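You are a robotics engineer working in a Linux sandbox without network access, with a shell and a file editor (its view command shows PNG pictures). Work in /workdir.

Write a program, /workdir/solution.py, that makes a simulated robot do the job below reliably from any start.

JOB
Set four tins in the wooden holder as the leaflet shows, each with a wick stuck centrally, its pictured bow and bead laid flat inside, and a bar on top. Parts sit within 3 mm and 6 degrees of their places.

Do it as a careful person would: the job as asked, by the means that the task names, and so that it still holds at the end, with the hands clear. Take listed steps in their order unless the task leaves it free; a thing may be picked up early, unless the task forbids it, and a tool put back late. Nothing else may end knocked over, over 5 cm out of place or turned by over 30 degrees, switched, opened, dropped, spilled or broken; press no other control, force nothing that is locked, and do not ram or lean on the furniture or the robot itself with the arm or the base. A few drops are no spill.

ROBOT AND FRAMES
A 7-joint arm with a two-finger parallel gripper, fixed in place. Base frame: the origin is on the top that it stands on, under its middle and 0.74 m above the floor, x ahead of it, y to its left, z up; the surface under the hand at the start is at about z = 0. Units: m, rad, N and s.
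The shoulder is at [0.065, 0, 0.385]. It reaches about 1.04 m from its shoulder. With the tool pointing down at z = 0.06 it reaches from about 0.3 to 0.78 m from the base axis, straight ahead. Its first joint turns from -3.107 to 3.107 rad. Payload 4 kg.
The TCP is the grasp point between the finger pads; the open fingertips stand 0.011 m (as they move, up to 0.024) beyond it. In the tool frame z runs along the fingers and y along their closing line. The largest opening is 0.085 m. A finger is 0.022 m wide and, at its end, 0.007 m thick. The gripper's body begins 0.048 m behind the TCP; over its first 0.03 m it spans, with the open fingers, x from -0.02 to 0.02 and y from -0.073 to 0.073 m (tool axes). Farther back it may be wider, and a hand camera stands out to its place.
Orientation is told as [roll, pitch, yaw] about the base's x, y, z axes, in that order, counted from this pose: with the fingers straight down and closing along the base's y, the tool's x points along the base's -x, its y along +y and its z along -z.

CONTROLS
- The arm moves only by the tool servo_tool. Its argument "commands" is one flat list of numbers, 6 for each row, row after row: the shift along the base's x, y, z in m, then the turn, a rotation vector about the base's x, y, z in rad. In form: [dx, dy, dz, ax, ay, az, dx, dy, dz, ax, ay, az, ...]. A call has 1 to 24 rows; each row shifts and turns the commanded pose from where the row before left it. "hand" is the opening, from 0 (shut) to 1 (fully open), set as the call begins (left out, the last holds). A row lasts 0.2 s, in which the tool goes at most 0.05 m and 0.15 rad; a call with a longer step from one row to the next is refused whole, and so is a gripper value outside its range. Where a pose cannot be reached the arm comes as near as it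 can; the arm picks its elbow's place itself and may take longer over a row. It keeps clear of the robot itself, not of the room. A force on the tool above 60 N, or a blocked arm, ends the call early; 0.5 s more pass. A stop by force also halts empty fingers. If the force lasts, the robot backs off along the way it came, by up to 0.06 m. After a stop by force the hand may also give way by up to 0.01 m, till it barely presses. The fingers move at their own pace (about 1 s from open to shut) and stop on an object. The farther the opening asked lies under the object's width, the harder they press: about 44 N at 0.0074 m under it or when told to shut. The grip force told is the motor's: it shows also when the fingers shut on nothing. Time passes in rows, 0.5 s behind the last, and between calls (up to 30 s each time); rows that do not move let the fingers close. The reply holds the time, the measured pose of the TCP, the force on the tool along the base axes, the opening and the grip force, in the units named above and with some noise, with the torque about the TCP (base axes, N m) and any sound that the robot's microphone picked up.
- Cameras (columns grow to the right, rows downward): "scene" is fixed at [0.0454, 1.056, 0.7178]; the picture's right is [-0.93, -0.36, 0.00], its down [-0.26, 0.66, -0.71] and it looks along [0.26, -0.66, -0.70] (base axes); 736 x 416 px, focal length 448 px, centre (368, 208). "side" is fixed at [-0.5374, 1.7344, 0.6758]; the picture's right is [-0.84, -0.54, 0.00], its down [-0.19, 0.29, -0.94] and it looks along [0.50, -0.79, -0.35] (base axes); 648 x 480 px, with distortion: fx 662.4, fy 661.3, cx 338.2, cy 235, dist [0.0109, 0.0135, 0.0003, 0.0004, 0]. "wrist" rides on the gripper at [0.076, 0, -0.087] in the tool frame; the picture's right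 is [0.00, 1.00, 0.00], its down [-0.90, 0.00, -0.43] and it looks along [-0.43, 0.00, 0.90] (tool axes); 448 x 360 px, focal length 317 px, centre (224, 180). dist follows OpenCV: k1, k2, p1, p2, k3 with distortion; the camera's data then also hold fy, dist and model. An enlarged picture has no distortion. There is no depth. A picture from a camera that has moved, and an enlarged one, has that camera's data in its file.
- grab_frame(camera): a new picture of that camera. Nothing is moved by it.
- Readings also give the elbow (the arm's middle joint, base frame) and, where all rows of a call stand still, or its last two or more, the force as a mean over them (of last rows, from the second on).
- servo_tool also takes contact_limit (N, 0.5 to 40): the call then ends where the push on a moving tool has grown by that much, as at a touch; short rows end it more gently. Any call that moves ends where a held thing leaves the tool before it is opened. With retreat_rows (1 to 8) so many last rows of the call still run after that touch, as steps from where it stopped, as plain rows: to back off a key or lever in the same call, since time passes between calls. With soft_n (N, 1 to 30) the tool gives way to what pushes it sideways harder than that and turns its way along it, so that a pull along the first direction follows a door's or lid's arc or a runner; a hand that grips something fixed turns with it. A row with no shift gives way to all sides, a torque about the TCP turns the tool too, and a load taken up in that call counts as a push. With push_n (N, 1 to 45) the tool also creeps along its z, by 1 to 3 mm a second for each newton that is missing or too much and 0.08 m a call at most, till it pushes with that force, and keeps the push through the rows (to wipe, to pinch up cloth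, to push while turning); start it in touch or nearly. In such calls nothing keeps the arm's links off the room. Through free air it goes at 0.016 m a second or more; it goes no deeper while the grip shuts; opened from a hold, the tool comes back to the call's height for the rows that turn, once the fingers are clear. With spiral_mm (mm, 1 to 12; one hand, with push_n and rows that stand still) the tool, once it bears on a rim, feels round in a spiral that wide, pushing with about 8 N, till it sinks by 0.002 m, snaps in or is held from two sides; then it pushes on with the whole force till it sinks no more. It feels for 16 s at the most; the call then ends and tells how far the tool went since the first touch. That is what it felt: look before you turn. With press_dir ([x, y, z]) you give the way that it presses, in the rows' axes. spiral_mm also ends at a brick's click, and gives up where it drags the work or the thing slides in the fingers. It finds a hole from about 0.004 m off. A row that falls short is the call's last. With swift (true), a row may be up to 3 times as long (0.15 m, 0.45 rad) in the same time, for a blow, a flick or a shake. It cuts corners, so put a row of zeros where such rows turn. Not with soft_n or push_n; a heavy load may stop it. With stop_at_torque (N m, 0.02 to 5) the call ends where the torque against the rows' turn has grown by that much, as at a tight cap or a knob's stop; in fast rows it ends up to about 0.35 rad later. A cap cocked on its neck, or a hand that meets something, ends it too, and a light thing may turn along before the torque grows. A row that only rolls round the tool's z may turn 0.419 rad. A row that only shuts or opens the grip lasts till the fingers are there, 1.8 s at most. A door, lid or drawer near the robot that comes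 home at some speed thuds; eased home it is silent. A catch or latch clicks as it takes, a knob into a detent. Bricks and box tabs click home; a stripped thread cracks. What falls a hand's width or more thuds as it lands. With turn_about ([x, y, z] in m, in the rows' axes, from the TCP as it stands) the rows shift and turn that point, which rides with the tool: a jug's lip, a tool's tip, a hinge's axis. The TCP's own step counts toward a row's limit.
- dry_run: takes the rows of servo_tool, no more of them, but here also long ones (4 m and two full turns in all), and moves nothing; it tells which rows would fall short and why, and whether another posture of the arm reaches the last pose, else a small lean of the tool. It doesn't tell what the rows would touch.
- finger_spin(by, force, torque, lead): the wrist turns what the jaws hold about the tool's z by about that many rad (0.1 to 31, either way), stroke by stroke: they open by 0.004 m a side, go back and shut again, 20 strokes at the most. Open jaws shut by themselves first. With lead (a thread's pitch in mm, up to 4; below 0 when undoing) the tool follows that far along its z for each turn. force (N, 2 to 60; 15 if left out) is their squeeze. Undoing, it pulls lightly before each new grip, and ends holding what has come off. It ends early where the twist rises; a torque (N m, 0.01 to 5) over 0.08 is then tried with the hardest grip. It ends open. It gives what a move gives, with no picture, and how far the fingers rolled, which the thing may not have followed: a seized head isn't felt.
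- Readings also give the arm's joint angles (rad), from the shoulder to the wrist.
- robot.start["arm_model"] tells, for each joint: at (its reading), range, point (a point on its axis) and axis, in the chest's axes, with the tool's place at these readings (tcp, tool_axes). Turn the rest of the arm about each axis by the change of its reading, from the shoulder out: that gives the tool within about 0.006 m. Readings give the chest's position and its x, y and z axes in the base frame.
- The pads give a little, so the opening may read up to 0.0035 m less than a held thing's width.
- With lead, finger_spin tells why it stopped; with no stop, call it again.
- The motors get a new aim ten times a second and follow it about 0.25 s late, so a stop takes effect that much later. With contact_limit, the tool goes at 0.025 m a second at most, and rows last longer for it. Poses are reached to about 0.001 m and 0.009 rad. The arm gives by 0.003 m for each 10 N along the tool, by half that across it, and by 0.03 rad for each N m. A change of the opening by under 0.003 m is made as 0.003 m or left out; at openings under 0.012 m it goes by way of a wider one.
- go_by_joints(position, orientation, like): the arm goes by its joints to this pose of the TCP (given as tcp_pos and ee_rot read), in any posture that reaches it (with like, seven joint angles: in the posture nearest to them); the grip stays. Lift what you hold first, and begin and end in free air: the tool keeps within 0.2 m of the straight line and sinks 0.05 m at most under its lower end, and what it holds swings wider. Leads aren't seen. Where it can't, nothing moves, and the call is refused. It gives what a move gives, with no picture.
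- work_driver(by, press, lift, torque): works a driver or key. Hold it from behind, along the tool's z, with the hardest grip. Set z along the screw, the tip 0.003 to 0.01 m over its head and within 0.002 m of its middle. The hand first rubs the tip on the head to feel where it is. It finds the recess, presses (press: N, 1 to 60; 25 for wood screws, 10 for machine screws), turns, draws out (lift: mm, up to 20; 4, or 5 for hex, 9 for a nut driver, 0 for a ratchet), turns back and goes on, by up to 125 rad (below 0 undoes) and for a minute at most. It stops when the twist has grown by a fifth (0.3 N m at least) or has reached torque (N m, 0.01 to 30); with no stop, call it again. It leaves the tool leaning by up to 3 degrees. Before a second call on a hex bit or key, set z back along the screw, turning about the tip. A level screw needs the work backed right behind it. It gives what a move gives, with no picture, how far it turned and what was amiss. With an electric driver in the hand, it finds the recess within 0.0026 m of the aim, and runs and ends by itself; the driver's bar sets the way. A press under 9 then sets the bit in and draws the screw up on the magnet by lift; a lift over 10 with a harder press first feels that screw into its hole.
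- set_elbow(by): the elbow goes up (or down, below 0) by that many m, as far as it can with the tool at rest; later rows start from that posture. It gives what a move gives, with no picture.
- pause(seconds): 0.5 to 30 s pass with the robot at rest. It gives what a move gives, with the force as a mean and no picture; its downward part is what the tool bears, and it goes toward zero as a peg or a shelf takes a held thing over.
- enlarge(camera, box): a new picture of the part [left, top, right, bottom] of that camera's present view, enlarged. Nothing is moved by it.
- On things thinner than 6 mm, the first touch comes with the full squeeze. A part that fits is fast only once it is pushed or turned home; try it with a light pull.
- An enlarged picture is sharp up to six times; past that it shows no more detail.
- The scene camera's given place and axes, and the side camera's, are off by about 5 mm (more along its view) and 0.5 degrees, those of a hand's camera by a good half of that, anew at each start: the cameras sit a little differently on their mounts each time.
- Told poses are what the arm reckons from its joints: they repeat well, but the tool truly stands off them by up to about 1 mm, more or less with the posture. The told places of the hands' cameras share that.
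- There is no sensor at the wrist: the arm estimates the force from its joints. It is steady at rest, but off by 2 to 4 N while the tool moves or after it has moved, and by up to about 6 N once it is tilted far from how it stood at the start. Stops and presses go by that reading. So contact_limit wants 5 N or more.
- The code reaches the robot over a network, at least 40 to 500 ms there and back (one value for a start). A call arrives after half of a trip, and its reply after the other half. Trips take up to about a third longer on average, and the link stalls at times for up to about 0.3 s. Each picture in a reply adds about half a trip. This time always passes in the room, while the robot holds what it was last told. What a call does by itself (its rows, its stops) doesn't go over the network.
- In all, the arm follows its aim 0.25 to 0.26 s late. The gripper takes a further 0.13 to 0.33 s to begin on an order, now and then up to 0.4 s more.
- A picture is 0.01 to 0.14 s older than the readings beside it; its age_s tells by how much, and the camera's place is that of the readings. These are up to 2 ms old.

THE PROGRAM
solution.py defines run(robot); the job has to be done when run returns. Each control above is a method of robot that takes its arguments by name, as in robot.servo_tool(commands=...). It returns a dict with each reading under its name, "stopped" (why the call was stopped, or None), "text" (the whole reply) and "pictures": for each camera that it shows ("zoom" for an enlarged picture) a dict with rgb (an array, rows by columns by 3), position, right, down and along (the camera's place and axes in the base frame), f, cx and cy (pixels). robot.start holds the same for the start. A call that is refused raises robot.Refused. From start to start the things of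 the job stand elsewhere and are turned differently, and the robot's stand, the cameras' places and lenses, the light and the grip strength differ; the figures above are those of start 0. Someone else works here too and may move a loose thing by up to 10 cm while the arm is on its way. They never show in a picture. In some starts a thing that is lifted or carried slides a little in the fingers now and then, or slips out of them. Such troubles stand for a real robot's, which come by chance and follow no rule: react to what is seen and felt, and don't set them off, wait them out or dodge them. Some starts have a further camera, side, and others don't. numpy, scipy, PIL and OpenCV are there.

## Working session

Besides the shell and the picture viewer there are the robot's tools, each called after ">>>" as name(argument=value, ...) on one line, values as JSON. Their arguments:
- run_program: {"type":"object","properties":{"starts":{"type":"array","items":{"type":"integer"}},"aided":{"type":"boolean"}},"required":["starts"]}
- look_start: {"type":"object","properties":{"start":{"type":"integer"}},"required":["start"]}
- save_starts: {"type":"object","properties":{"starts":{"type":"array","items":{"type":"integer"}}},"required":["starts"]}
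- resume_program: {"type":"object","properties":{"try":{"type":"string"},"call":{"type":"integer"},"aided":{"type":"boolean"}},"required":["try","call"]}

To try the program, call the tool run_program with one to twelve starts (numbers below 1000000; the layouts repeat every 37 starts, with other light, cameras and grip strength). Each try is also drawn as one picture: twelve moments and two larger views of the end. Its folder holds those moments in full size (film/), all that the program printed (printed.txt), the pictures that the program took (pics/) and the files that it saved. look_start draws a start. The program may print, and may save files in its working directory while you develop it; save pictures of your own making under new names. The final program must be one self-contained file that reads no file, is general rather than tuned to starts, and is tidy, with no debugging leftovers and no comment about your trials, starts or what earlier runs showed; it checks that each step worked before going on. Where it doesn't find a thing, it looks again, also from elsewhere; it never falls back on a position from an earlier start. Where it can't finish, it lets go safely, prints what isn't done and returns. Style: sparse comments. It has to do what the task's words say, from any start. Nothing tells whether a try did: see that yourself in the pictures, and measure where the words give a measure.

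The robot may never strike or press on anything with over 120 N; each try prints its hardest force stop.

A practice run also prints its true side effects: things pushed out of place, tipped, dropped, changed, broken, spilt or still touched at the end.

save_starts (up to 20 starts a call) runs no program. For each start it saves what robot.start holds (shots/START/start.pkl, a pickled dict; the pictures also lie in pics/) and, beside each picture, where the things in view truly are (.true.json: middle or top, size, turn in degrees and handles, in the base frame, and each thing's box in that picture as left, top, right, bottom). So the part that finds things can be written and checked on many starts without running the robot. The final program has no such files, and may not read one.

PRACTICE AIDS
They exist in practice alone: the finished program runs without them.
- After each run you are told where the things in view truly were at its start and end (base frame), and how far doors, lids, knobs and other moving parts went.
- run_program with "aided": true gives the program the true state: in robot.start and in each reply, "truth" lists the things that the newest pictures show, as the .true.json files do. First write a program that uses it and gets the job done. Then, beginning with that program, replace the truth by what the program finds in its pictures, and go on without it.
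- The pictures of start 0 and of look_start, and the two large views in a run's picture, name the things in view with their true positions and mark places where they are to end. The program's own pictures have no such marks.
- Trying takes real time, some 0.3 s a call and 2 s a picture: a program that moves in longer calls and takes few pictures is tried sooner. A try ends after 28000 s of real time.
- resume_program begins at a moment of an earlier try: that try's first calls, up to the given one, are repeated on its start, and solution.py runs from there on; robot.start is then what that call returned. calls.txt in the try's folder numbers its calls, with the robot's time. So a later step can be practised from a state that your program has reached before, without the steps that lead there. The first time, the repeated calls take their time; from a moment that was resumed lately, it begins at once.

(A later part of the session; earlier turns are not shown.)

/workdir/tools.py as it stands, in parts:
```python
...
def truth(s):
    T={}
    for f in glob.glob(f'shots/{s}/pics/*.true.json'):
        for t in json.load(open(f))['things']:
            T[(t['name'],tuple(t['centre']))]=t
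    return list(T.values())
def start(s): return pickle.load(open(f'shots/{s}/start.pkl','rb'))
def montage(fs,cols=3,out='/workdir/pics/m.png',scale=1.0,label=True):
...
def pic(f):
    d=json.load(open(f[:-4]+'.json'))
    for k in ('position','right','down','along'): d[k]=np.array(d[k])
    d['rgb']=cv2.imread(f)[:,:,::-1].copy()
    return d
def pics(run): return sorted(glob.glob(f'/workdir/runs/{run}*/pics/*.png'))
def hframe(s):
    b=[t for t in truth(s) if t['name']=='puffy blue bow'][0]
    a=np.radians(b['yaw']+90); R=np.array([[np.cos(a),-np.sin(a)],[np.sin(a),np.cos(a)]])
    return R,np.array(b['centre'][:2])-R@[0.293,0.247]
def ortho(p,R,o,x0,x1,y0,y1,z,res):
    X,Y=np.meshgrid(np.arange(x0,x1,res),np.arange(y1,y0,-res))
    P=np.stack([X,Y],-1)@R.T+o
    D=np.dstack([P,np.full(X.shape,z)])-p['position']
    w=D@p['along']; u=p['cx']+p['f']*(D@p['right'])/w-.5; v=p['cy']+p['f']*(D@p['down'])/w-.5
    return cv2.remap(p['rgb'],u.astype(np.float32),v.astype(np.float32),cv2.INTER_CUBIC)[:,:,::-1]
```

View /workdir/pics/m.png

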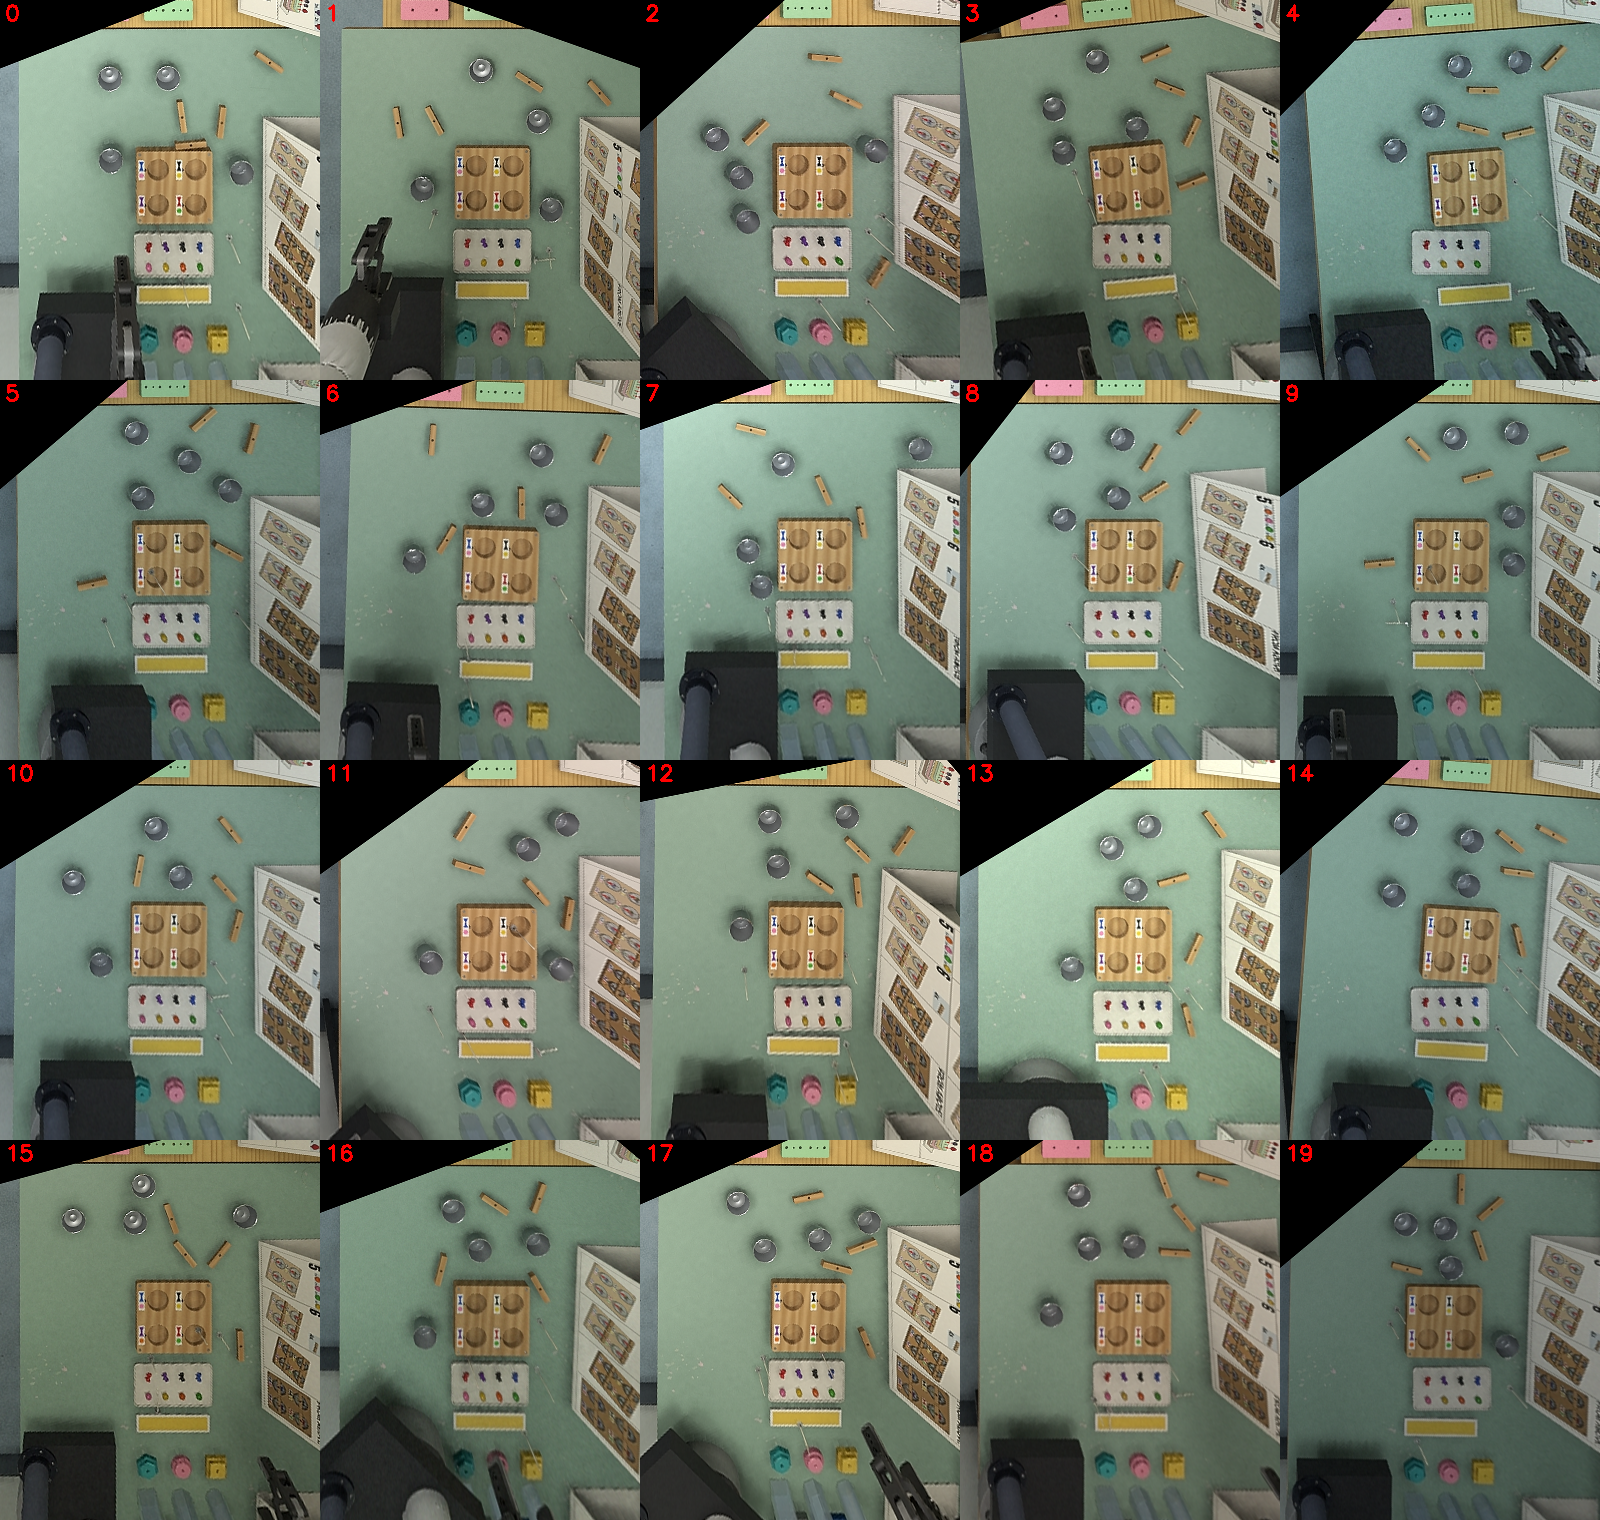

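```bash
cd /workdir; python -c "
from tools import *
montage([glob.glob(f'shots/{s}/pics/*side.png')[0] for s in (0,2,7,13,16,17)],3)
import pprint
st=start(0); pprint.pprint(st['arm_model'],width=200,compact=True); print([k for k in st])
import collections
c=collections.Counter()
for s in range(20):
    for t in truth(s):
        if 'wick bar' in t['name'] or 'tin' in t['name']: c[(t['name'],tuple(t['size']),tuple(t['foot_top_z']),t['tilt'])]+=1
print(c)
"
```

```text
{'at': [1.55736, 0.57823, 0.03595, 1.37532, -0.02217, 1.187, 1.62298],
 'axis': [[0.0, 0.0, 1.0], [-0.9999, 0.0135, 0.0], [-0.0074, -0.5466, -0.8374], [-0.9989, 0.0435, -0.0196], [-0.0477, -0.9265, 0.3732], [-0.9987, 0.0518, 0.0009], [0.0008, -0.0014, 1.0]],
 'point': [[0.06, 0.0, -0.1283], [0.0654, -0.0001, 0.0], [0.0733, 0.1148, 0.1762], [0.0685, 0.2301, 0.3522], [0.0721, 0.4235, 0.2743], [0.0769, 0.5216, 0.2348], [0.0766, 0.5219, 0.0673]],
 'range': [[-3.05433, 3.05433], [-2.19911, 2.19911], [-3.05433, 3.05433], [0.03491, 2.53073], [-3.05433, 3.05433], [-2.04204, 2.04204], [-3.05433, 3.05433]],
 'slides': [False, False, False, False, False, False, False],
 'tcp': [0.0765, 0.5221, -0.0747],
 'tool_axes': [[-1.0, -0.0003, 0.0008], [-0.0003, 1.0, 0.0014], [-0.0008, 0.0014, -1.0]]}
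['stopped', 'text', 'clock', 'tcp_pos', 'ee_rot', 'wrist_force', 'moment', 'finger_gap', 'grip_force', 'joint angles', 'elbow', 'chest position', 'chest axes', 'pictures', 'arm_model']
Counter({('unwicked tin', (0.057, 0.057, 0.026), (0.0, 0.026), 0): 80, ('wick bar', (0.076, 0.014, 0.011), (0.0, 0.011), 0): 60})
```

View /workdir/pics/m.png

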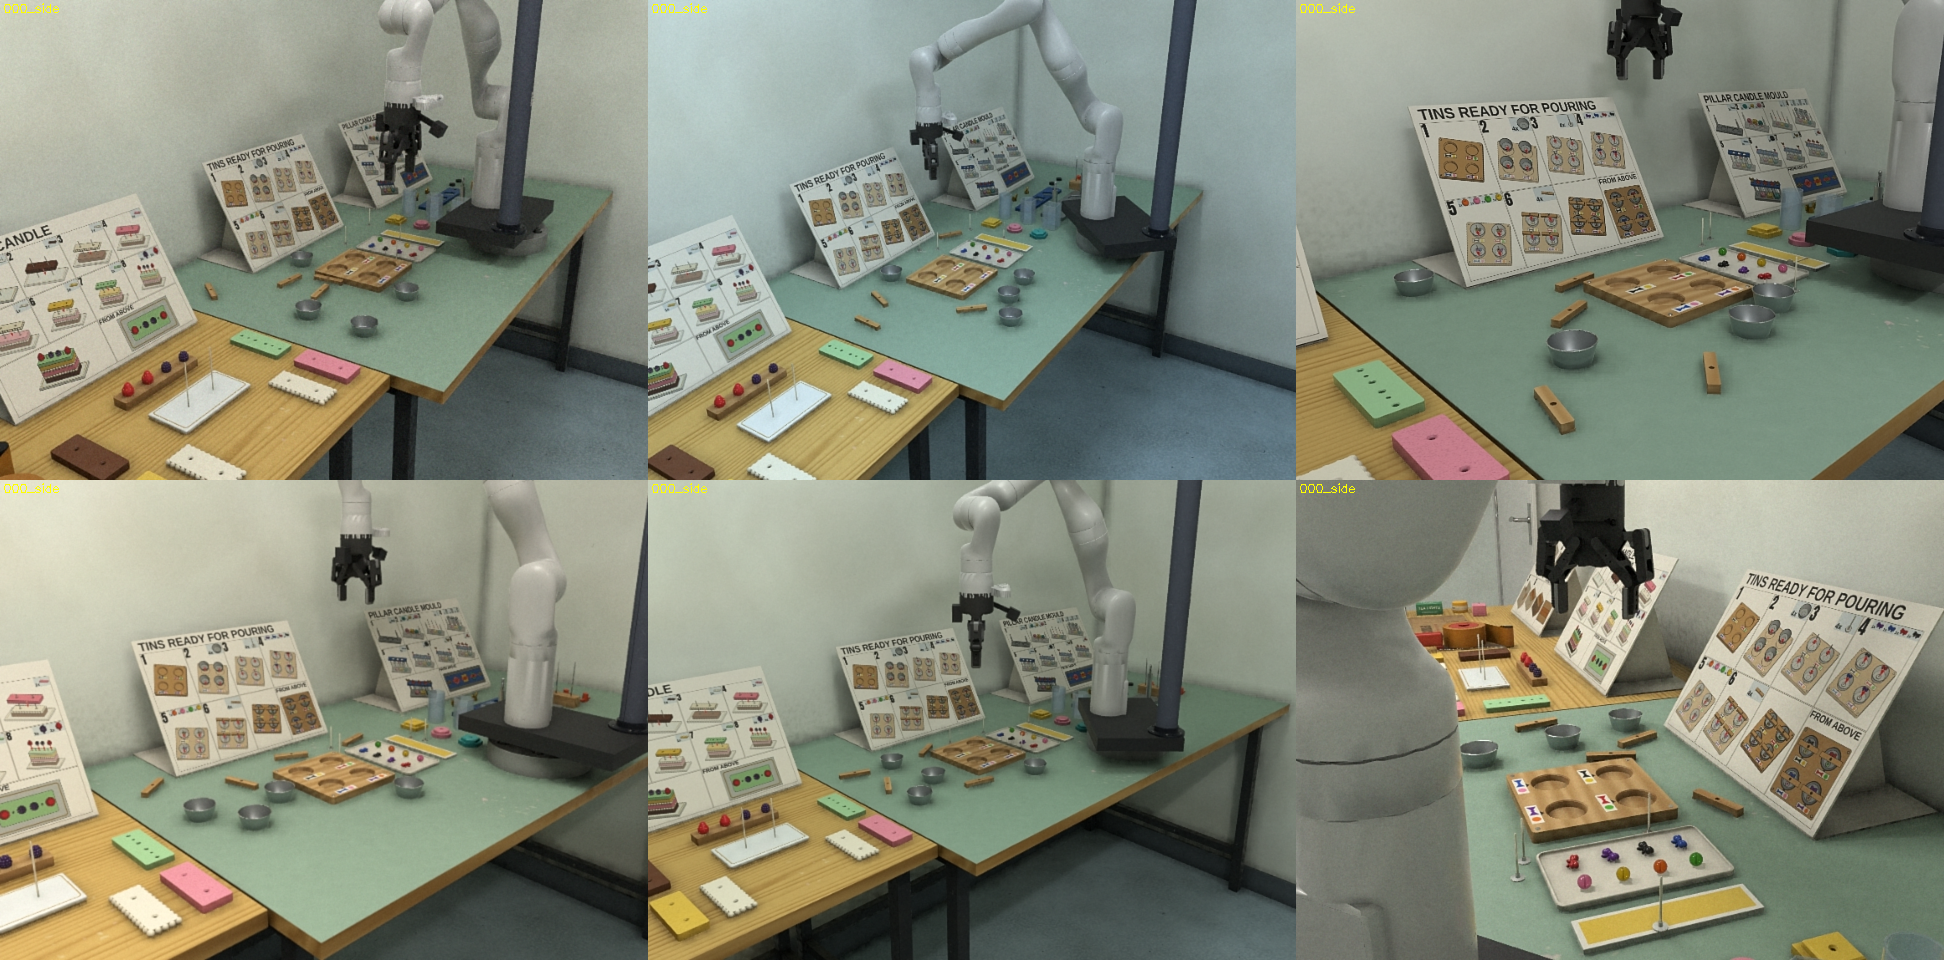

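```bash
cd /workdir; cat > /tmp/a.py <<'E'
from tools import *
ims=[]
def P(s,c):
    p=start(s)['pictures'][c]
    for k in ('position','right','down','along'): p[k]=np.array(p[k])
    return p
for s,c in ((7,'scene'),(13,'scene'),(13,'side'),(2,'side')):
    im=ortho(P(s,c),np.eye(2),np.zeros(2),-0.2,0.25,-0.3,0.3,0.1,0.001).copy()
    for x in np.arange(-0.2,0.25,0.05): cv2.line(im,(int((x+.2)*1000),0),(int((x+.2)*1000),600),(0,255,255) if abs(x)<.01 else (90,90,90),1)
    for y in np.arange(-0.3,0.3,0.05): cv2.line(im,(0,int((.3-y)*1000)),(450,int((.3-y)*1000)),(0,255,255) if abs(y)<.01 else (90,90,90),1)
    ims.append(im)
montage(ims,4)
E
PYTHONPATH=. python /tmp/a.py; ls runs; 
```

```text
002_start1
003_start2
004_start0
005_start0
006_start0
007_start0
008_start0
009_start0
010_start0
011_start0
012_start0
013_start0
014_start0
015_start0
016_start0Traceback (most recent call last):
  File "/tmp/a.py", line 1, in <module>
    from tools import *
  File "/workdir/tools.py", line 1, in <module>
    import json,pickle,glob,numpy as np,cv2
ModuleNotFoundError: No module named 'cv2'
```

View /workdir/pics/m.png

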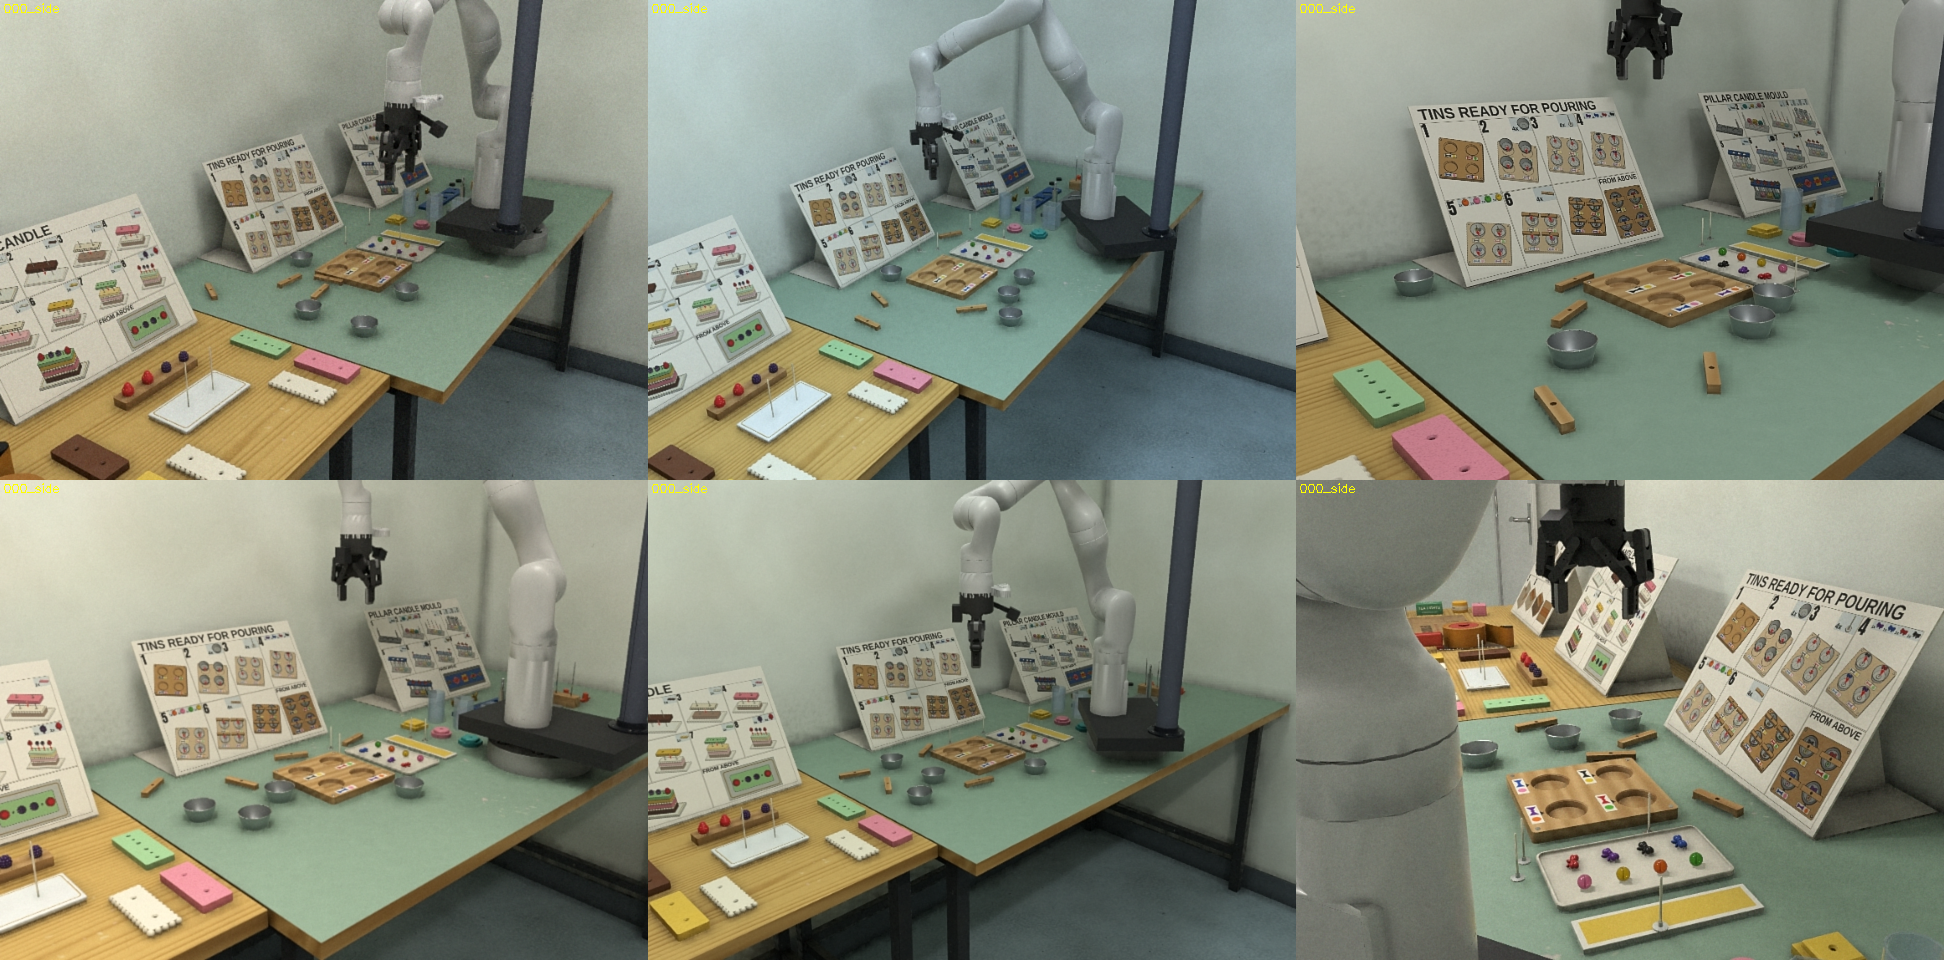

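```bash
cd /workdir; python - < /tmp/a.py
```

```text
(no output)
```

View /workdir/pics/m.png

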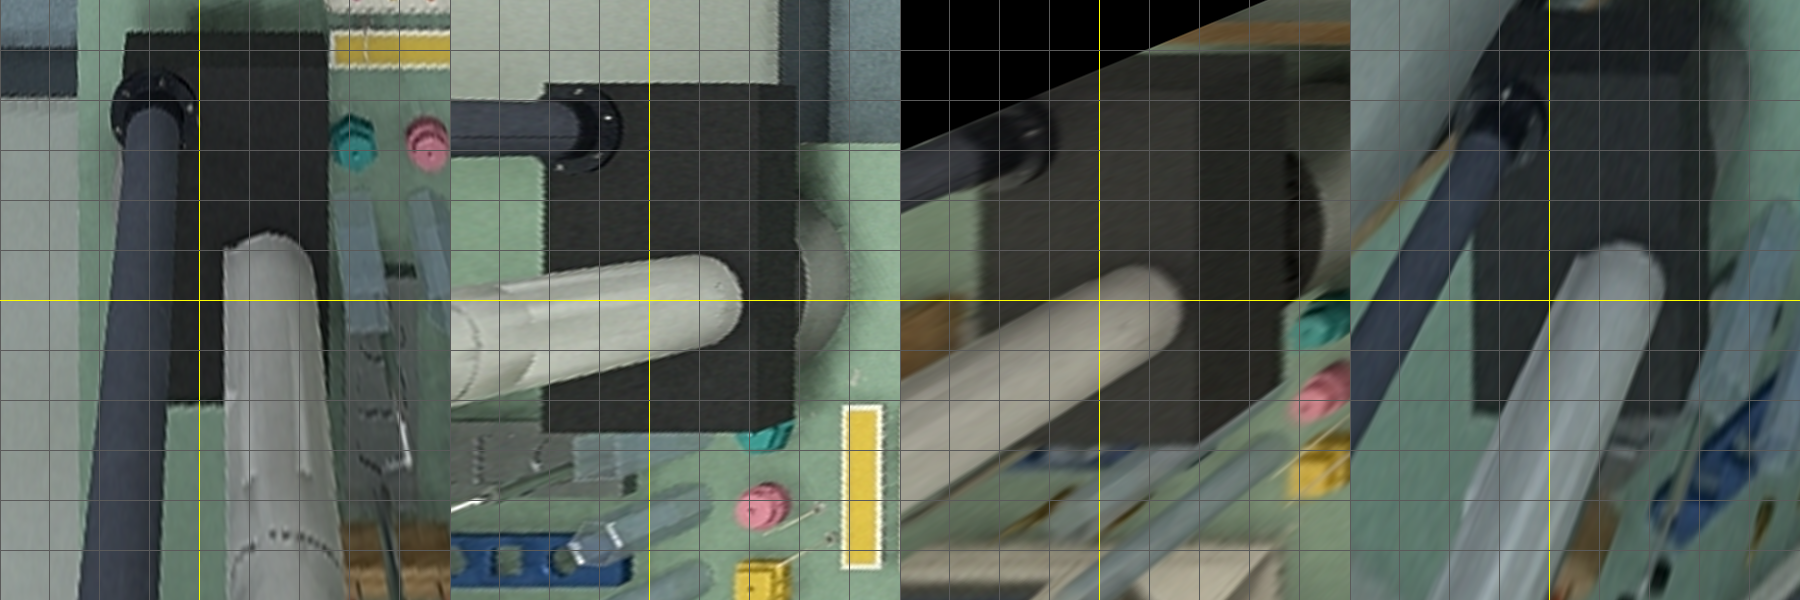

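```bash
mkdir -p /workdir/src; cd /workdir; cat > src/a_head.py <<'E'
"""Sets four candle tins in their holder, each with a wick, a bow, a bead and a bar."""
import itertools
from dataclasses import dataclass, field

import cv2
import numpy as np
from scipy import ndimage
from scipy.optimize import least_squares, minimize
from scipy.spatial.transform import Rotation

UP = np.array([0.0, 0.0, 1.0])

# Part sizes in metres. The holder's x runs from a label to its pocket, its y along the bars.
HOLDER_HALF, HOLDER_TOP = np.array([0.094, 0.0885]), 0.014
POCKETS = np.array([[-0.046, 0.043], [0.046, 0.043], [0.046, -0.043], [-0.046, -0.043]])
POCKET_R, POCKET_FLOOR = 0.026, 0.006
LABEL_X, LABEL_HALF = -0.041, np.array([0.0076, 0.024])
DISC_Y, SYMBOL_Y = -0.0134, 0.0091


def unit(angle):
    return np.array([np.cos(angle), np.sin(angle), 0.0])


def wrap(angle):
    return (angle + np.pi) % (2 * np.pi) - np.pi


def heading(v):
    return np.arctan2(v[1], v[0])


def turn(rotvec):
    return Rotation.from_rotvec(rotvec).as_matrix()


def at_height(p, z):
    return np.array([p[0], p[1], z])


def apart(a, b):
    return float(np.hypot(a[0] - b[0], a[1] - b[1]))


@dataclass
class Frame:
    """A place and heading on the bench."""
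    origin: np.ndarray
    yaw: float = 0.0

    def out(self, local, z=0.0):
        local = np.asarray(local, float)
        return (at_height(self.origin, z) + local[..., :1] * unit(self.yaw)
                + local[..., 1:2] * unit(self.yaw + np.pi / 2))

    def into(self, points):
        d = np.asarray(points)[..., :2] - self.origin[:2]
        return np.stack([d @ unit(self.yaw)[:2], d @ unit(self.yaw + np.pi / 2)[:2]], -1)

E
cat > /tmp/a.py <<'E'
from tools import *
import numpy as np
p=pic(pics('006')[3]); 
from scipy.spatial.transform import Rotation as Rot
e=np.load('e0.npy')
B=np.stack([p['right'],p['down'],p['along']],1); B2=B@Rot.from_rotvec(e[3:6]).as_matrix()
q=dict(p,position=p['position']+B@e[:3],right=B2[:,0],down=B2[:,1],along=B2[:,2])
im=ortho(q,np.eye(2),np.zeros(2),0.2354-0.12,0.2354+0.12,0.4002-0.12,0.4002+0.12,0.014,0.0004).copy()
for v in np.arange(-0.1,0.11,0.02):
    k=int((v+.12)/.0004); cv2.line(im,(k,0),(k,8),(0,0,255),1); cv2.line(im,(0,k),(8,k),(0,0,255),1);cv2.line(im,(k,592),(k,600),(0,0,255),1)
cv2.imwrite('pics/m.png',im)
for s in range(20):
    R,o=hframe(s)
    print(s,[(np.round(t['centre'],3).tolist(),t['tilt']) for t in truth(s) if 'tabbed' in t['name']])
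E
python - < /tmp/a.py
```

```text
0 [([0.19, 0.301, 0.027], 0), ([0.37, 0.261, 0.027], 0), ([0.391, 0.089, 0.027], 0)]
1 [([0.363, 0.204, 0.004], 97), ([0.084, 0.318, 0.027], 0), ([0.286, 0.087, 0.027], 0)]
2 [([0.578, -0.079, 0.027], 0), ([0.399, -0.202, 0.027], 0), ([0.311, -0.115, 0.027], 0)]
3 [([0.37, 0.138, 0.027], 0), ([0.174, 0.402, 0.027], 0), ([0.148, 0.476, 0.027], 0)]
4 [([0.417, 0.117, 0.027], 0), ([0.408, 0.179, 0.004], 97), ([0.405, 0.448, 0.027], 0)]
5 [([0.115, 0.343, 0.027], 0), ([0.401, 0.3, 0.027], 0), ([0.064, 0.284, 0.027], 0)]
6 [([0.465, 0.313, 0.027], 0), ([0.421, 0.411, 0.027], 0), ([0.208, 0.146, 0.027], 0)]
7 [([0.111, 0.25, 0.027], 0), ([0.366, 0.173, 0.027], 0), ([0.179, 0.135, 0.007], 90)]
8 [([0.392, 0.157, 0.027], 0), ([0.392, 0.201, 0.027], 0), ([0.161, 0.442, 0.027], 0)]
9 [([0.146, 0.322, 0.004], 97), ([0.225, 0.47, 0.033], 2), ([0.138, 0.373, 0.027], 0)]
10 [([0.349, 0.382, 0.027], 0), ([0.366, 0.26, 0.027], 0), ([0.362, 0.194, 0.027], 0)]
11 [([0.347, 0.178, 0.027], 0), ([0.363, 0.08, 0.027], 0), ([0.483, -0.096, 0.004], 97)]
12 [([0.079, 0.411, 0.027], 0), ([0.312, 0.174, 0.027], 0), ([0.34, 0.225, 0.027], 0)]
13 [([0.089, -0.29, 0.027], 0), ([0.278, -0.37, 0.027], 0), ([0.299, -0.318, 0.027], 0)]
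14 [([0.336, 0.468, 0.027], 0), ([0.363, 0.386, 0.027], 0), ([0.347, 0.285, 0.027], 0)]
15 [([0.24, 0.24, 0.008], 96), ([0.343, 0.414, 0.033], 0), ([0.226, 0.34, 0.027], 0)]
16 [([0.489, -0.02, 0.027], 0), ([0.397, -0.104, 0.027], 0), ([0.259, -0.197, 0.027], 0)]
17 [([0.322, 0.1, 0.027], 0), ([0.468, 0.011, 0.027], 0), ([0.301, -0.072, 0.033], 0)]
18 [([0.224, 0.185, 0.007], 90), ([0.183, 0.239, 0.035], 0), ([0.413, 0.248, 0.004], 97)]
19 [([0.166, 0.522, 0.027], 0), ([0.15, 0.486, 0.027], 0), ([0.458, 0.326, 0.027], 0)]
```

View /workdir/pics/m.png

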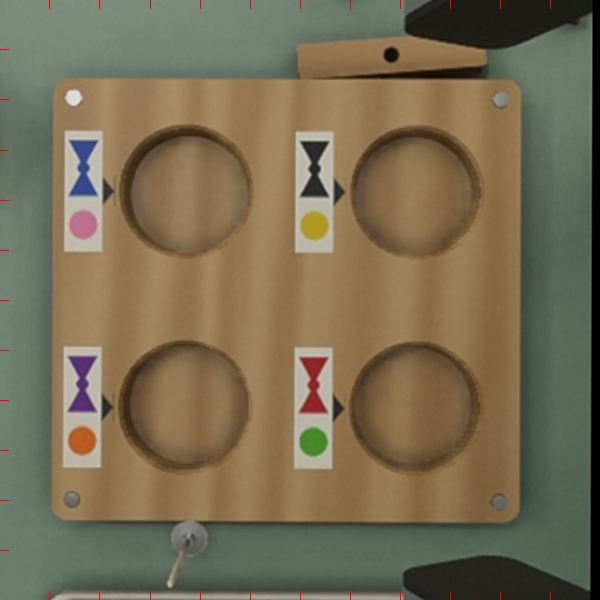

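```bash
cd /workdir; cat > src/a_head.py <<'E'
"""Sets four candle tins in their holder, each with a wick, a bow, a bead and a bar."""
import itertools
from dataclasses import dataclass, field, replace

import cv2
import numpy as np
from scipy import ndimage
from scipy.optimize import least_squares, minimize
from scipy.spatial.transform import Rotation

UP = np.array([0.0, 0.0, 1.0])

# Sizes in metres. The holder's x runs from a label to its pocket, its y along the bars.
HOLDER_LOW, HOLDER_HIGH, HOLDER_TOP = np.array([-0.099, -0.0885]), np.array([0.0885, 0.0885]), 0.014
POCKETS = np.array([[-0.046, 0.043], [0.046, 0.043], [0.046, -0.043], [-0.046, -0.043]])
POCKET_R, POCKET_FLOOR = 0.026, 0.006
LABELS, LABEL_HALF = POCKETS + [-0.041, 0.0], np.array([0.0076, 0.024])
DISCS, SYMBOLS = LABELS + [0.0, -0.0134], LABELS + [0.0, 0.0091]
TIN_R, TIN_FOOT_R, TIN_H, TIN_FLOOR = 0.0285, 0.023, 0.026, 0.002
WICK_H, TAB_R, STEM_R = 0.054, 0.0075, 0.00115
BAR_HALF, BAR_H = np.array([0.038, 0.007]), 0.011
BEAD_R, BEAD_MID = 0.0074, 0.007
BOW_HALF, BOW_H = np.array([0.0065, 0.0115]), 0.008


class Trouble(Exception):
    """A step did not work out."""


def unit(angle):
    return np.array([np.cos(angle), np.sin(angle), 0.0])


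def wrap(angle):
    return (angle + np.pi) % (2 * np.pi) - np.pi


def heading(v):
    return np.arctan2(v[1], v[0])


def turn(rotvec):
    return Rotation.from_rotvec(rotvec).as_matrix()


def at_height(p, z):
    return np.array([p[0], p[1], z])


def apart(a, b):
    return float(np.hypot(a[0] - b[0], a[1] - b[1]))


def ring(radius, z, n=36):
    a = np.arange(n) * 2 * np.pi / n
    return np.column_stack([radius * np.cos(a), radius * np.sin(a), np.full(n, z)])


def corners(low, high):
    return np.array(list(itertools.product(*zip(low, high))), float)


def lattice(low, high, step):
    axes = [np.linspace(a, b, int(np.ceil((b - a) / step)) + 1) for a, b in zip(low, high)]
    return np.stack(np.meshgrid(*axes), -1).reshape(-1, len(axes))


@dataclass
class Frame:
    """A place and a heading on the bench."""
    origin: np.ndarray
    yaw: float = 0.0

    def out(self, local, z=0.0):
        local = np.asarray(local, float)
        return (at_height(self.origin, z) + local[..., :1] * unit(self.yaw)
                + local[..., 1:2] * unit(self.yaw + np.pi / 2))

    def into(self, points):
        d = np.asarray(points)[..., :2] - self.origin[:2]
        return np.stack([d @ unit(self.yaw)[:2], d @ unit(self.yaw + np.pi / 2)[:2]], -1)


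class Grid:
    """A square raster about the origin of a frame; columns follow its x and rows its y."""

    def __init__(self, frame, half, step):
        self.frame, self.step, self.mid = frame, step, int(round(half / step))
        axis = np.arange(-self.mid, self.mid + 1) * step
        self.local = np.stack(np.meshgrid(axis, axis), -1)
        self.shape = self.local.shape[:2]

    def points(self, z):
        return self.frame.out(self.local, z)

    def place(self, col, row, z=0.0):
        return self.frame.out((np.array([col, row]) - self.mid) * self.step, z)

    def cell(self, points):
        return self.frame.into(points) / self.step + self.mid


E
cat > src/b_hand.py <<'E'
# ---------------------------------------------------------------- the hand and the arm

CAMERA_AT, CAMERA_TILT = np.array([0.076, 0.0, -0.087]), 0.445
SHOULDER, WRIST_TO_TCP = np.array([0.06, 0.0, 0.385]), 0.3095
FULL_GAP, PAD_HALF = 0.085, 0.011


@dataclass
class Pose:
    """The TCP and the tool's axes (columns: camera side, closing line, fingers)."""
    p: np.ndarray
    axes: np.ndarray

    def out(self, local):
        return self.p + np.asarray(local) @ self.axes.T

    def into(self, points):
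        return (np.asarray(points) - self.p) @ self.axes

    def moved(self, shift):
        return Pose(self.p + shift, self.axes)

    def backed(self, distance):
        return self.moved(-distance * self.axes[:, 2])

    @property
    def wrist(self):
        return self.p - WRIST_TO_TCP * self.axes[:, 2] - SHOULDER

    @property
    def tilt(self):
        axis = np.cross(UP, -self.axes[:, 2])
        return axis / max(np.linalg.norm(axis), 1e-9) * np.arccos(np.clip(-self.axes[2, 2], -1, 1))

    @property
    def twist(self):
        """How far the camera is turned from pointing away from the robot."""
        return wrap(heading(turn(-self.tilt) @ self.axes[:, 0]) - heading(self.wrist))


def tool_axes(side, lean=0.0, toward=0.0):
    """The camera to the heading `side`, the top of the hand leaning to the heading `toward`."""
    upright = np.column_stack([unit(side), unit(side - np.pi / 2), -UP])
    return turn(lean * np.cross(UP, unit(toward))) @ upright


def tip_reach(gap):
    """How far the fingertips stand beyond the TCP."""
    return np.sqrt(0.0575 ** 2 - (gap / 2 - 0.0055) ** 2) - 0.033


def finger_boxes(gap):
    tip, y = tip_reach(gap), gap / 2
    one = [((-PAD_HALF, y, tip - 0.04), (PAD_HALF, y + 0.0075, tip)),
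           ((-0.008, y, tip - 0.03), (0.008, y + 0.0135, tip - 0.008)),
           ((-0.0195, y - 0.004, tip - 0.06), (0.0195, y + 0.03, tip - 0.032))]
    other = [((low[0], -high[1], low[2]), (high[0], -low[1], high[2])) for low, high in one]
    return one + other


def body_boxes(gap):
    half = 0.058 + 0.18 * gap
    return [((-0.022, -half, -0.085), (0.022, half, -0.045)),
            ((-0.046, -0.046, -0.35), (0.046, 0.046, -0.07)),
            ((0.03, -0.025, -0.125), (0.105, 0.025, -0.068)),
            ((0.03, -0.047, -0.21), (0.085, 0.047, -0.15)),
            ((-0.075, -0.025, -0.11), (-0.03, 0.025, -0.055))]


def within_reach(pose):
    wrist = pose.wrist
    span = np.linalg.norm(wrist)
    if span > 0.725 or np.hypot(*wrist[:2]) < 0.252 or abs(pose.twist) > 2.75:
        return False
    upper, fore = 0.4207, 0.3144
    slope = np.arccos(wrist[2] / span) + np.arccos((fore ** 2 + span ** 2 - upper ** 2) / (2 * fore * span))
    forearm = np.sin(slope) * unit(heading(wrist)) + np.cos(slope) * UP
    return forearm @ pose.axes[:, 2] > np.cos(1.95)


def sweep(start, twist, goal):
    """Poses from start to goal that go round the robot and spare the last joint its stop."""
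    a, b = start.wrist, goal.wrist
    swing = wrap(heading(b) - heading(a))
    size = max(np.linalg.norm(goal.p - start.p) / 0.035, np.linalg.norm(b - a) / 0.04, abs(swing) / 0.1,
               np.hypot(goal.twist - twist + swing, np.linalg.norm(goal.tilt - start.tilt)) / 0.12)
    poses = []
    for s in np.linspace(0, 1, int(size) + 2)[1:]:
        bearing = heading(a) + s * swing
        axes = turn(start.tilt + s * (goal.tilt - start.tilt)) @ tool_axes(bearing + twist + s * (goal.twist - twist))
        out = (1 - s) * np.hypot(*a[:2]) + s * np.hypot(*b[:2])
        p = SHOULDER + out * unit(bearing) + WRIST_TO_TCP * axes[:, 2]
        poses.append(Pose(at_height(p, start.p[2] + s * (goal.p[2] - start.p[2])), axes))
    return poses


def line(start, goal, step=0.03):
    spin = Rotation.from_matrix(goal.axes @ start.axes.T).as_rotvec()
    n = int(max(np.linalg.norm(goal.p - start.p) / step, np.linalg.norm(spin) / 0.12)) + 1
    return [Pose(start.p + (goal.p - start.p) * k / n, turn(spin * k / n) @ start.axes) for k in range(1, n + 1)]


def rows_of(start, poses):
    rows = []
    for a, b in zip([start] + poses, poses):
        for c in line(a, b, 0.048):
            rows.append([*(c.p - a.p), *Rotation.from_matrix(c.axes @ a.axes.T).as_rotvec()])
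            a = c
    return rows


class Arm:
    def __init__(self, robot):
        self.robot = robot
        self.note(robot.start)

    def note(self, reply):
        self.reply, self.gap = reply, reply["finger_gap"]
        axes = Rotation.from_euler("xyz", reply["ee_rot"]).as_matrix() @ np.diag([-1.0, 1.0, -1.0])
        self.pose = Pose(np.array(reply["tcp_pos"], float), axes)
        self.force = np.array(reply["wrist_force"], float)
        return reply["stopped"]

    @property
    def twist(self):
        q = self.reply["joint angles"]
        wound = q[6] + q[4] * np.cos(q[5])
        return wound + wrap(self.pose.twist - wound)

    def send(self, rows, **options):
        """Runs the rows; tells why they were stopped, or None."""
        for k in range(0, len(rows), 24):
            commands = [float(x) for row in rows[k:k + 24] for x in row]
            stopped = self.note(self.robot.servo_tool(commands=commands, **options))
            if stopped:
                return stopped
        return None

    def follow(self, poses, **options):
        return self.send(rows_of(self.pose, poses) + [[0.0] * 6], **options)

    def shift(self, by, step=0.02, **options):
        n = int(np.linalg.norm(by) / step) + 1
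        return self.send([[*(np.asarray(by) / n), 0.0, 0.0, 0.0]] * n, **options)

    def rest(self, rows=2):
        return self.send([[0.0] * 6] * rows)

    def open_to(self, gap):
        return self.send([[0.0] * 6], hand=float(np.clip(gap / FULL_GAP, 0, 1)))

    def settle(self, goal, tolerance=0.0005):
        """Works off what is left between the TCP and its goal."""
        for _ in range(4):
            miss = goal.p - self.pose.p
            if np.linalg.norm(miss) < tolerance:
                break
            stopped = self.shift(0.6 * miss)
            if stopped:
                return stopped
        return None

    def can_follow(self, poses):
        keep = sorted(set(np.linspace(0, len(poses) - 1, 12).round().astype(int)))
        poses = [self.pose] + [poses[k] for k in keep]
        rows = [[*(b.p - a.p), *Rotation.from_matrix(b.axes @ a.axes.T).as_rotvec()] for a, b in zip(poses, poses[1:])]
        try:
            return "fall short" not in self.robot.dry_run(commands=[float(x) for row in rows for x in row])["text"]
        except self.robot.Refused:
            return False


E
cat > src/c_view.py <<'E'
# ---------------------------------------------------------------- pictures

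class View:
    """A picture with its camera; for the hand's camera also the tool's pose and opening."""

    def __init__(self, picture, tool=None, gap=None):
        self.rgb = np.asarray(picture["rgb"], np.float32)
        self.told = np.array(picture["position"], float), np.array([picture[k] for k in ("right", "down", "along")], float)
        self.position, self.axes = self.told
        self.f, self.centre = picture["f"], np.array([picture["cx"], picture["cy"]]) - 0.5
        self.tool, self.gap = tool, gap
        self.free = np.ones(self.rgb.shape[:2], np.float32)

    def mounted(self, error):
        """Allows for the camera sitting off its told place, and masks the fingers."""
        position, axes = self.told
        self.position, self.axes = position + error[:3] @ axes, turn(error[3:6]).T @ axes
        self.free[:] = 1
        for low, high in finger_boxes(self.gap):
            self.free[self.outline(self.tool.out(corners(np.array(low) - 0.001, np.array(high) + 0.001)))] = 0
        return self

    def project(self, points):
        d = (np.asarray(points) - self.position) @ self.axes.T
        return self.centre + self.f * d[..., :2] / np.maximum(d[..., 2:], 1e-3)

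    def ray_to(self, pixel, z):
        ray = np.append((np.asarray(pixel) - self.centre) / self.f, 1.0) @ self.axes
        return self.position + ray * (z - self.position[2]) / ray[2]

    def scale(self, point):
        """Pixels to the metre at a point."""
        return self.f / max((point - self.position) @ self.axes[2], 1e-3)

    def outline(self, points):
        hull = cv2.convexHull(np.clip(self.project(points) * 8, -2e5, 2e5).astype(np.int32))
        return cv2.fillConvexPoly(np.zeros(self.free.shape, np.uint8), hull, 1, shift=3) > 0

    def sample(self, points, image=None):
        image = self.rgb if image is None else image
        pixels = np.clip(self.project(points), -9, 9e3).astype(np.float32)
        flat = pixels.reshape(-1, pixels.shape[-2], 2)
        values = cv2.remap(np.asarray(image, np.float32), flat, None, cv2.INTER_LINEAR)
        return values.reshape(pixels.shape[:-1] + image.shape[2:])

    def sees(self, points):
        return self.sample(points, self.free) > 0.99


def warmth(rgb):
    return (rgb[..., 0] - rgb[..., 2]) / (rgb.sum(-1) + 30)


def holder_pattern(local):
    wood = np.all((local > HOLDER_LOW) & (local < HOLDER_HIGH), -1)
    for label in LABELS:
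        wood &= ~np.all(abs(local - label) < LABEL_HALF, -1)
    return wood.astype(np.float32)


def find_holder(view, about, half, step, yaws):
    """The best match of the wooden block with its four labels, and how good it is."""
    grid = Grid(Frame(about), half + 0.125, step)
    points = grid.points(HOLDER_TOP)
    image = warmth(view.sample(points))
    seen = view.sees(points)
    image = np.where(seen, image, np.median(image[seen]) if seen.any() else 0).astype(np.float32)
    patch = Grid(Frame(np.zeros(3)), 0.125, step)
    best = (0.0, None)
    for yaw in yaws:
        pattern = cv2.GaussianBlur(holder_pattern(Frame(np.zeros(3), yaw).into(patch.points(0))), (0, 0), 0.7)
        _, score, _, (col, row) = cv2.minMaxLoc(cv2.matchTemplate(image, pattern, cv2.TM_CCOEFF_NORMED))
        if score > best[0]:
            best = (score, Frame(grid.place(col + patch.mid, row + patch.mid), yaw))
    return best[1], best[0]


E
cat > lib.py <<'E'
import glob
exec(compile(''.join(open(f).read() for f in sorted(glob.glob('/workdir/src/[a-y]_*.py'))),'solution','exec'))
E
cat > /tmp/a.py <<'E'
from tools import *
from lib import *
import time
for s in range(20):
    v=View(start(s)['pictures']['scene']); t=time.time()
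    h,sc=find_holder(v,SHOULDER,0.8,0.004,np.radians(np.arange(0,360,4)))
    h2,sc2=find_holder(v,h.origin,0.02,0.002,h.yaw+np.radians(np.add.outer([90,180,270],np.arange(-6,7,2)).ravel()))
    R,o=hframe(s)
    print(s,round(sc,2),round(sc2,2),np.round(R.T@(h.origin[:2]-o),3),round(np.degrees(wrap(h.yaw-np.arctan2(R[1,0],R[0,0])))),round(time.time()-t,1))
E
python - < /tmp/a.py
```

```text
0 0.85 0.75 [0.24  0.392] 0 0.5
1 0.92 0.81 [0.236 0.4  ] 0 0.6
2 0.87 0.77 [0.235 0.405] 1 0.5
3 0.91 0.78 [0.226 0.403] 6 0.6
4 0.9 0.77 [0.271 0.386] 4 0.6
5 0.9 0.78 [0.232 0.41 ] 0 0.5
6 0.92 0.8 [0.252 0.397] -2 0.5
7 0.91 0.81 [0.24  0.416] 0 0.5
8 0.9 0.8 [0.21  0.414] 0 0.5
9 0.94 0.81 [0.23  0.416] 0 0.6
10 0.94 0.81 [0.224 0.406] 0 0.6
11 0.88 0.78 [0.246 0.401] 1 0.5
12 0.9 0.78 [0.217 0.403] -1 0.5
13 0.91 0.8 [0.236 0.396] 2 0.5
14 0.92 0.79 [0.251 0.393] -4 0.5
15 0.91 0.8 [0.238 0.414] 0 0.5
16 0.91 0.8 [0.231 0.412] 1 0.5
17 0.89 0.8 [0.224 0.417] 1 0.5
18 0.95 0.81 [0.234 0.41 ] 0 0.5
19 0.93 0.81 [0.211 0.398] -1 0.5
```

```bash
cd /workdir; cat > build.sh <<'E'
#!/bin/bash
cat src/[a-y]_*.py ${1:-src/z_run.py} > solution.py
E
chmod +x build.sh; mkdir -p exp; cat > exp/survey.py <<'E'
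import pickle,time
def camera_pose(target, distance, side, lean):
    axes = tool_axes(side, lean, side + np.pi)
    along = axes @ np.array([-np.sin(CAMERA_TILT), 0, np.cos(CAMERA_TILT)])
    return Pose(target - distance * along - axes @ CAMERA_AT, axes)
def run(robot):
    t0=time.time()
    arm=Arm(robot); D=[]
    v=View(robot.start['pictures']['scene'])
    h,sc=find_holder(v,SHOULDER,0.8,0.004,np.radians(np.arange(0,360,4)))
    def go(P):
        path=sweep(arm.pose,arm.twist,P)
        st=arm.follow(path); arm.rest(1)
        e=np.linalg.norm(arm.pose.p-P.p)
        if st or e>0.004: print('miss',st,round(e,4),np.round(arm.reply['joint angles'],2))
    def snap(tag):
        D.append((tag,robot.grab_frame(camera='wrist')['pictures']['wrist'],arm.pose.p,arm.pose.axes,arm.gap))
    arm.shift(UP*max(0.001,0.31-arm.pose.p[2]))
    for loc in [(0.15,-0.24),(-0.15,-0.24),(-0.15,0),(-0.15,0.27),(0.15,0.27),(0.15,0),(0,0)]:
        T=h.out(loc); C=[]
        for side in np.radians(np.arange(0,360,15)):
            for off in np.radians([0,10,-10,20,-20,30,-30]):
                P=camera_pose(T,0.41/np.cos(off),side,CAMERA_TILT+off)
                if within_reach(P) and apart(P.p,[-0.05,0.18])>0.15 and apart(P.wrist+SHOULDER,[-0.05,0.18])>0.15: C.append((abs(off)*4+abs(P.twist-arm.twist)*0.1+abs(P.twist)*0.1,len(C),P))
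        go(min(C)[2]); snap('survey')
    v=View(D[-1][1])
    h,sc=find_holder(v,h.origin,0.04,0.001,h.yaw+np.radians(np.arange(-6,6.1,1)))
    print('holder',h,sc)
    az=heading(h.origin-SHOULDER)
    for tw,lean,dist,off in [(0,25,0.27,0),(1.3,5,0.30,0.03),(2.4,22,0.25,-0.0),(1.2,30,0.36,-0.09),(0,0,0.3,0.0),(-1.2,30,0.33,0.09),(-2.4,10,0.28,0),(-1.4,25,0.24,0.0)]:
        side=az+tw
        P=camera_pose(h.out([0,0],0.014)+off*unit(side+np.pi/2)-0.02*unit(side),dist,side,np.radians(lean))
        if within_reach(P): go(P); snap('cal')
        else: print('skip',tw)
    pickle.dump((D,h.origin,h.yaw),open('data.pkl','wb'))
    print('time',time.time()-t0,arm.reply['clock'],np.round(arm.reply['joint angles'],2))
E
./build.sh exp/survey.py
```

```text
(no output)
```

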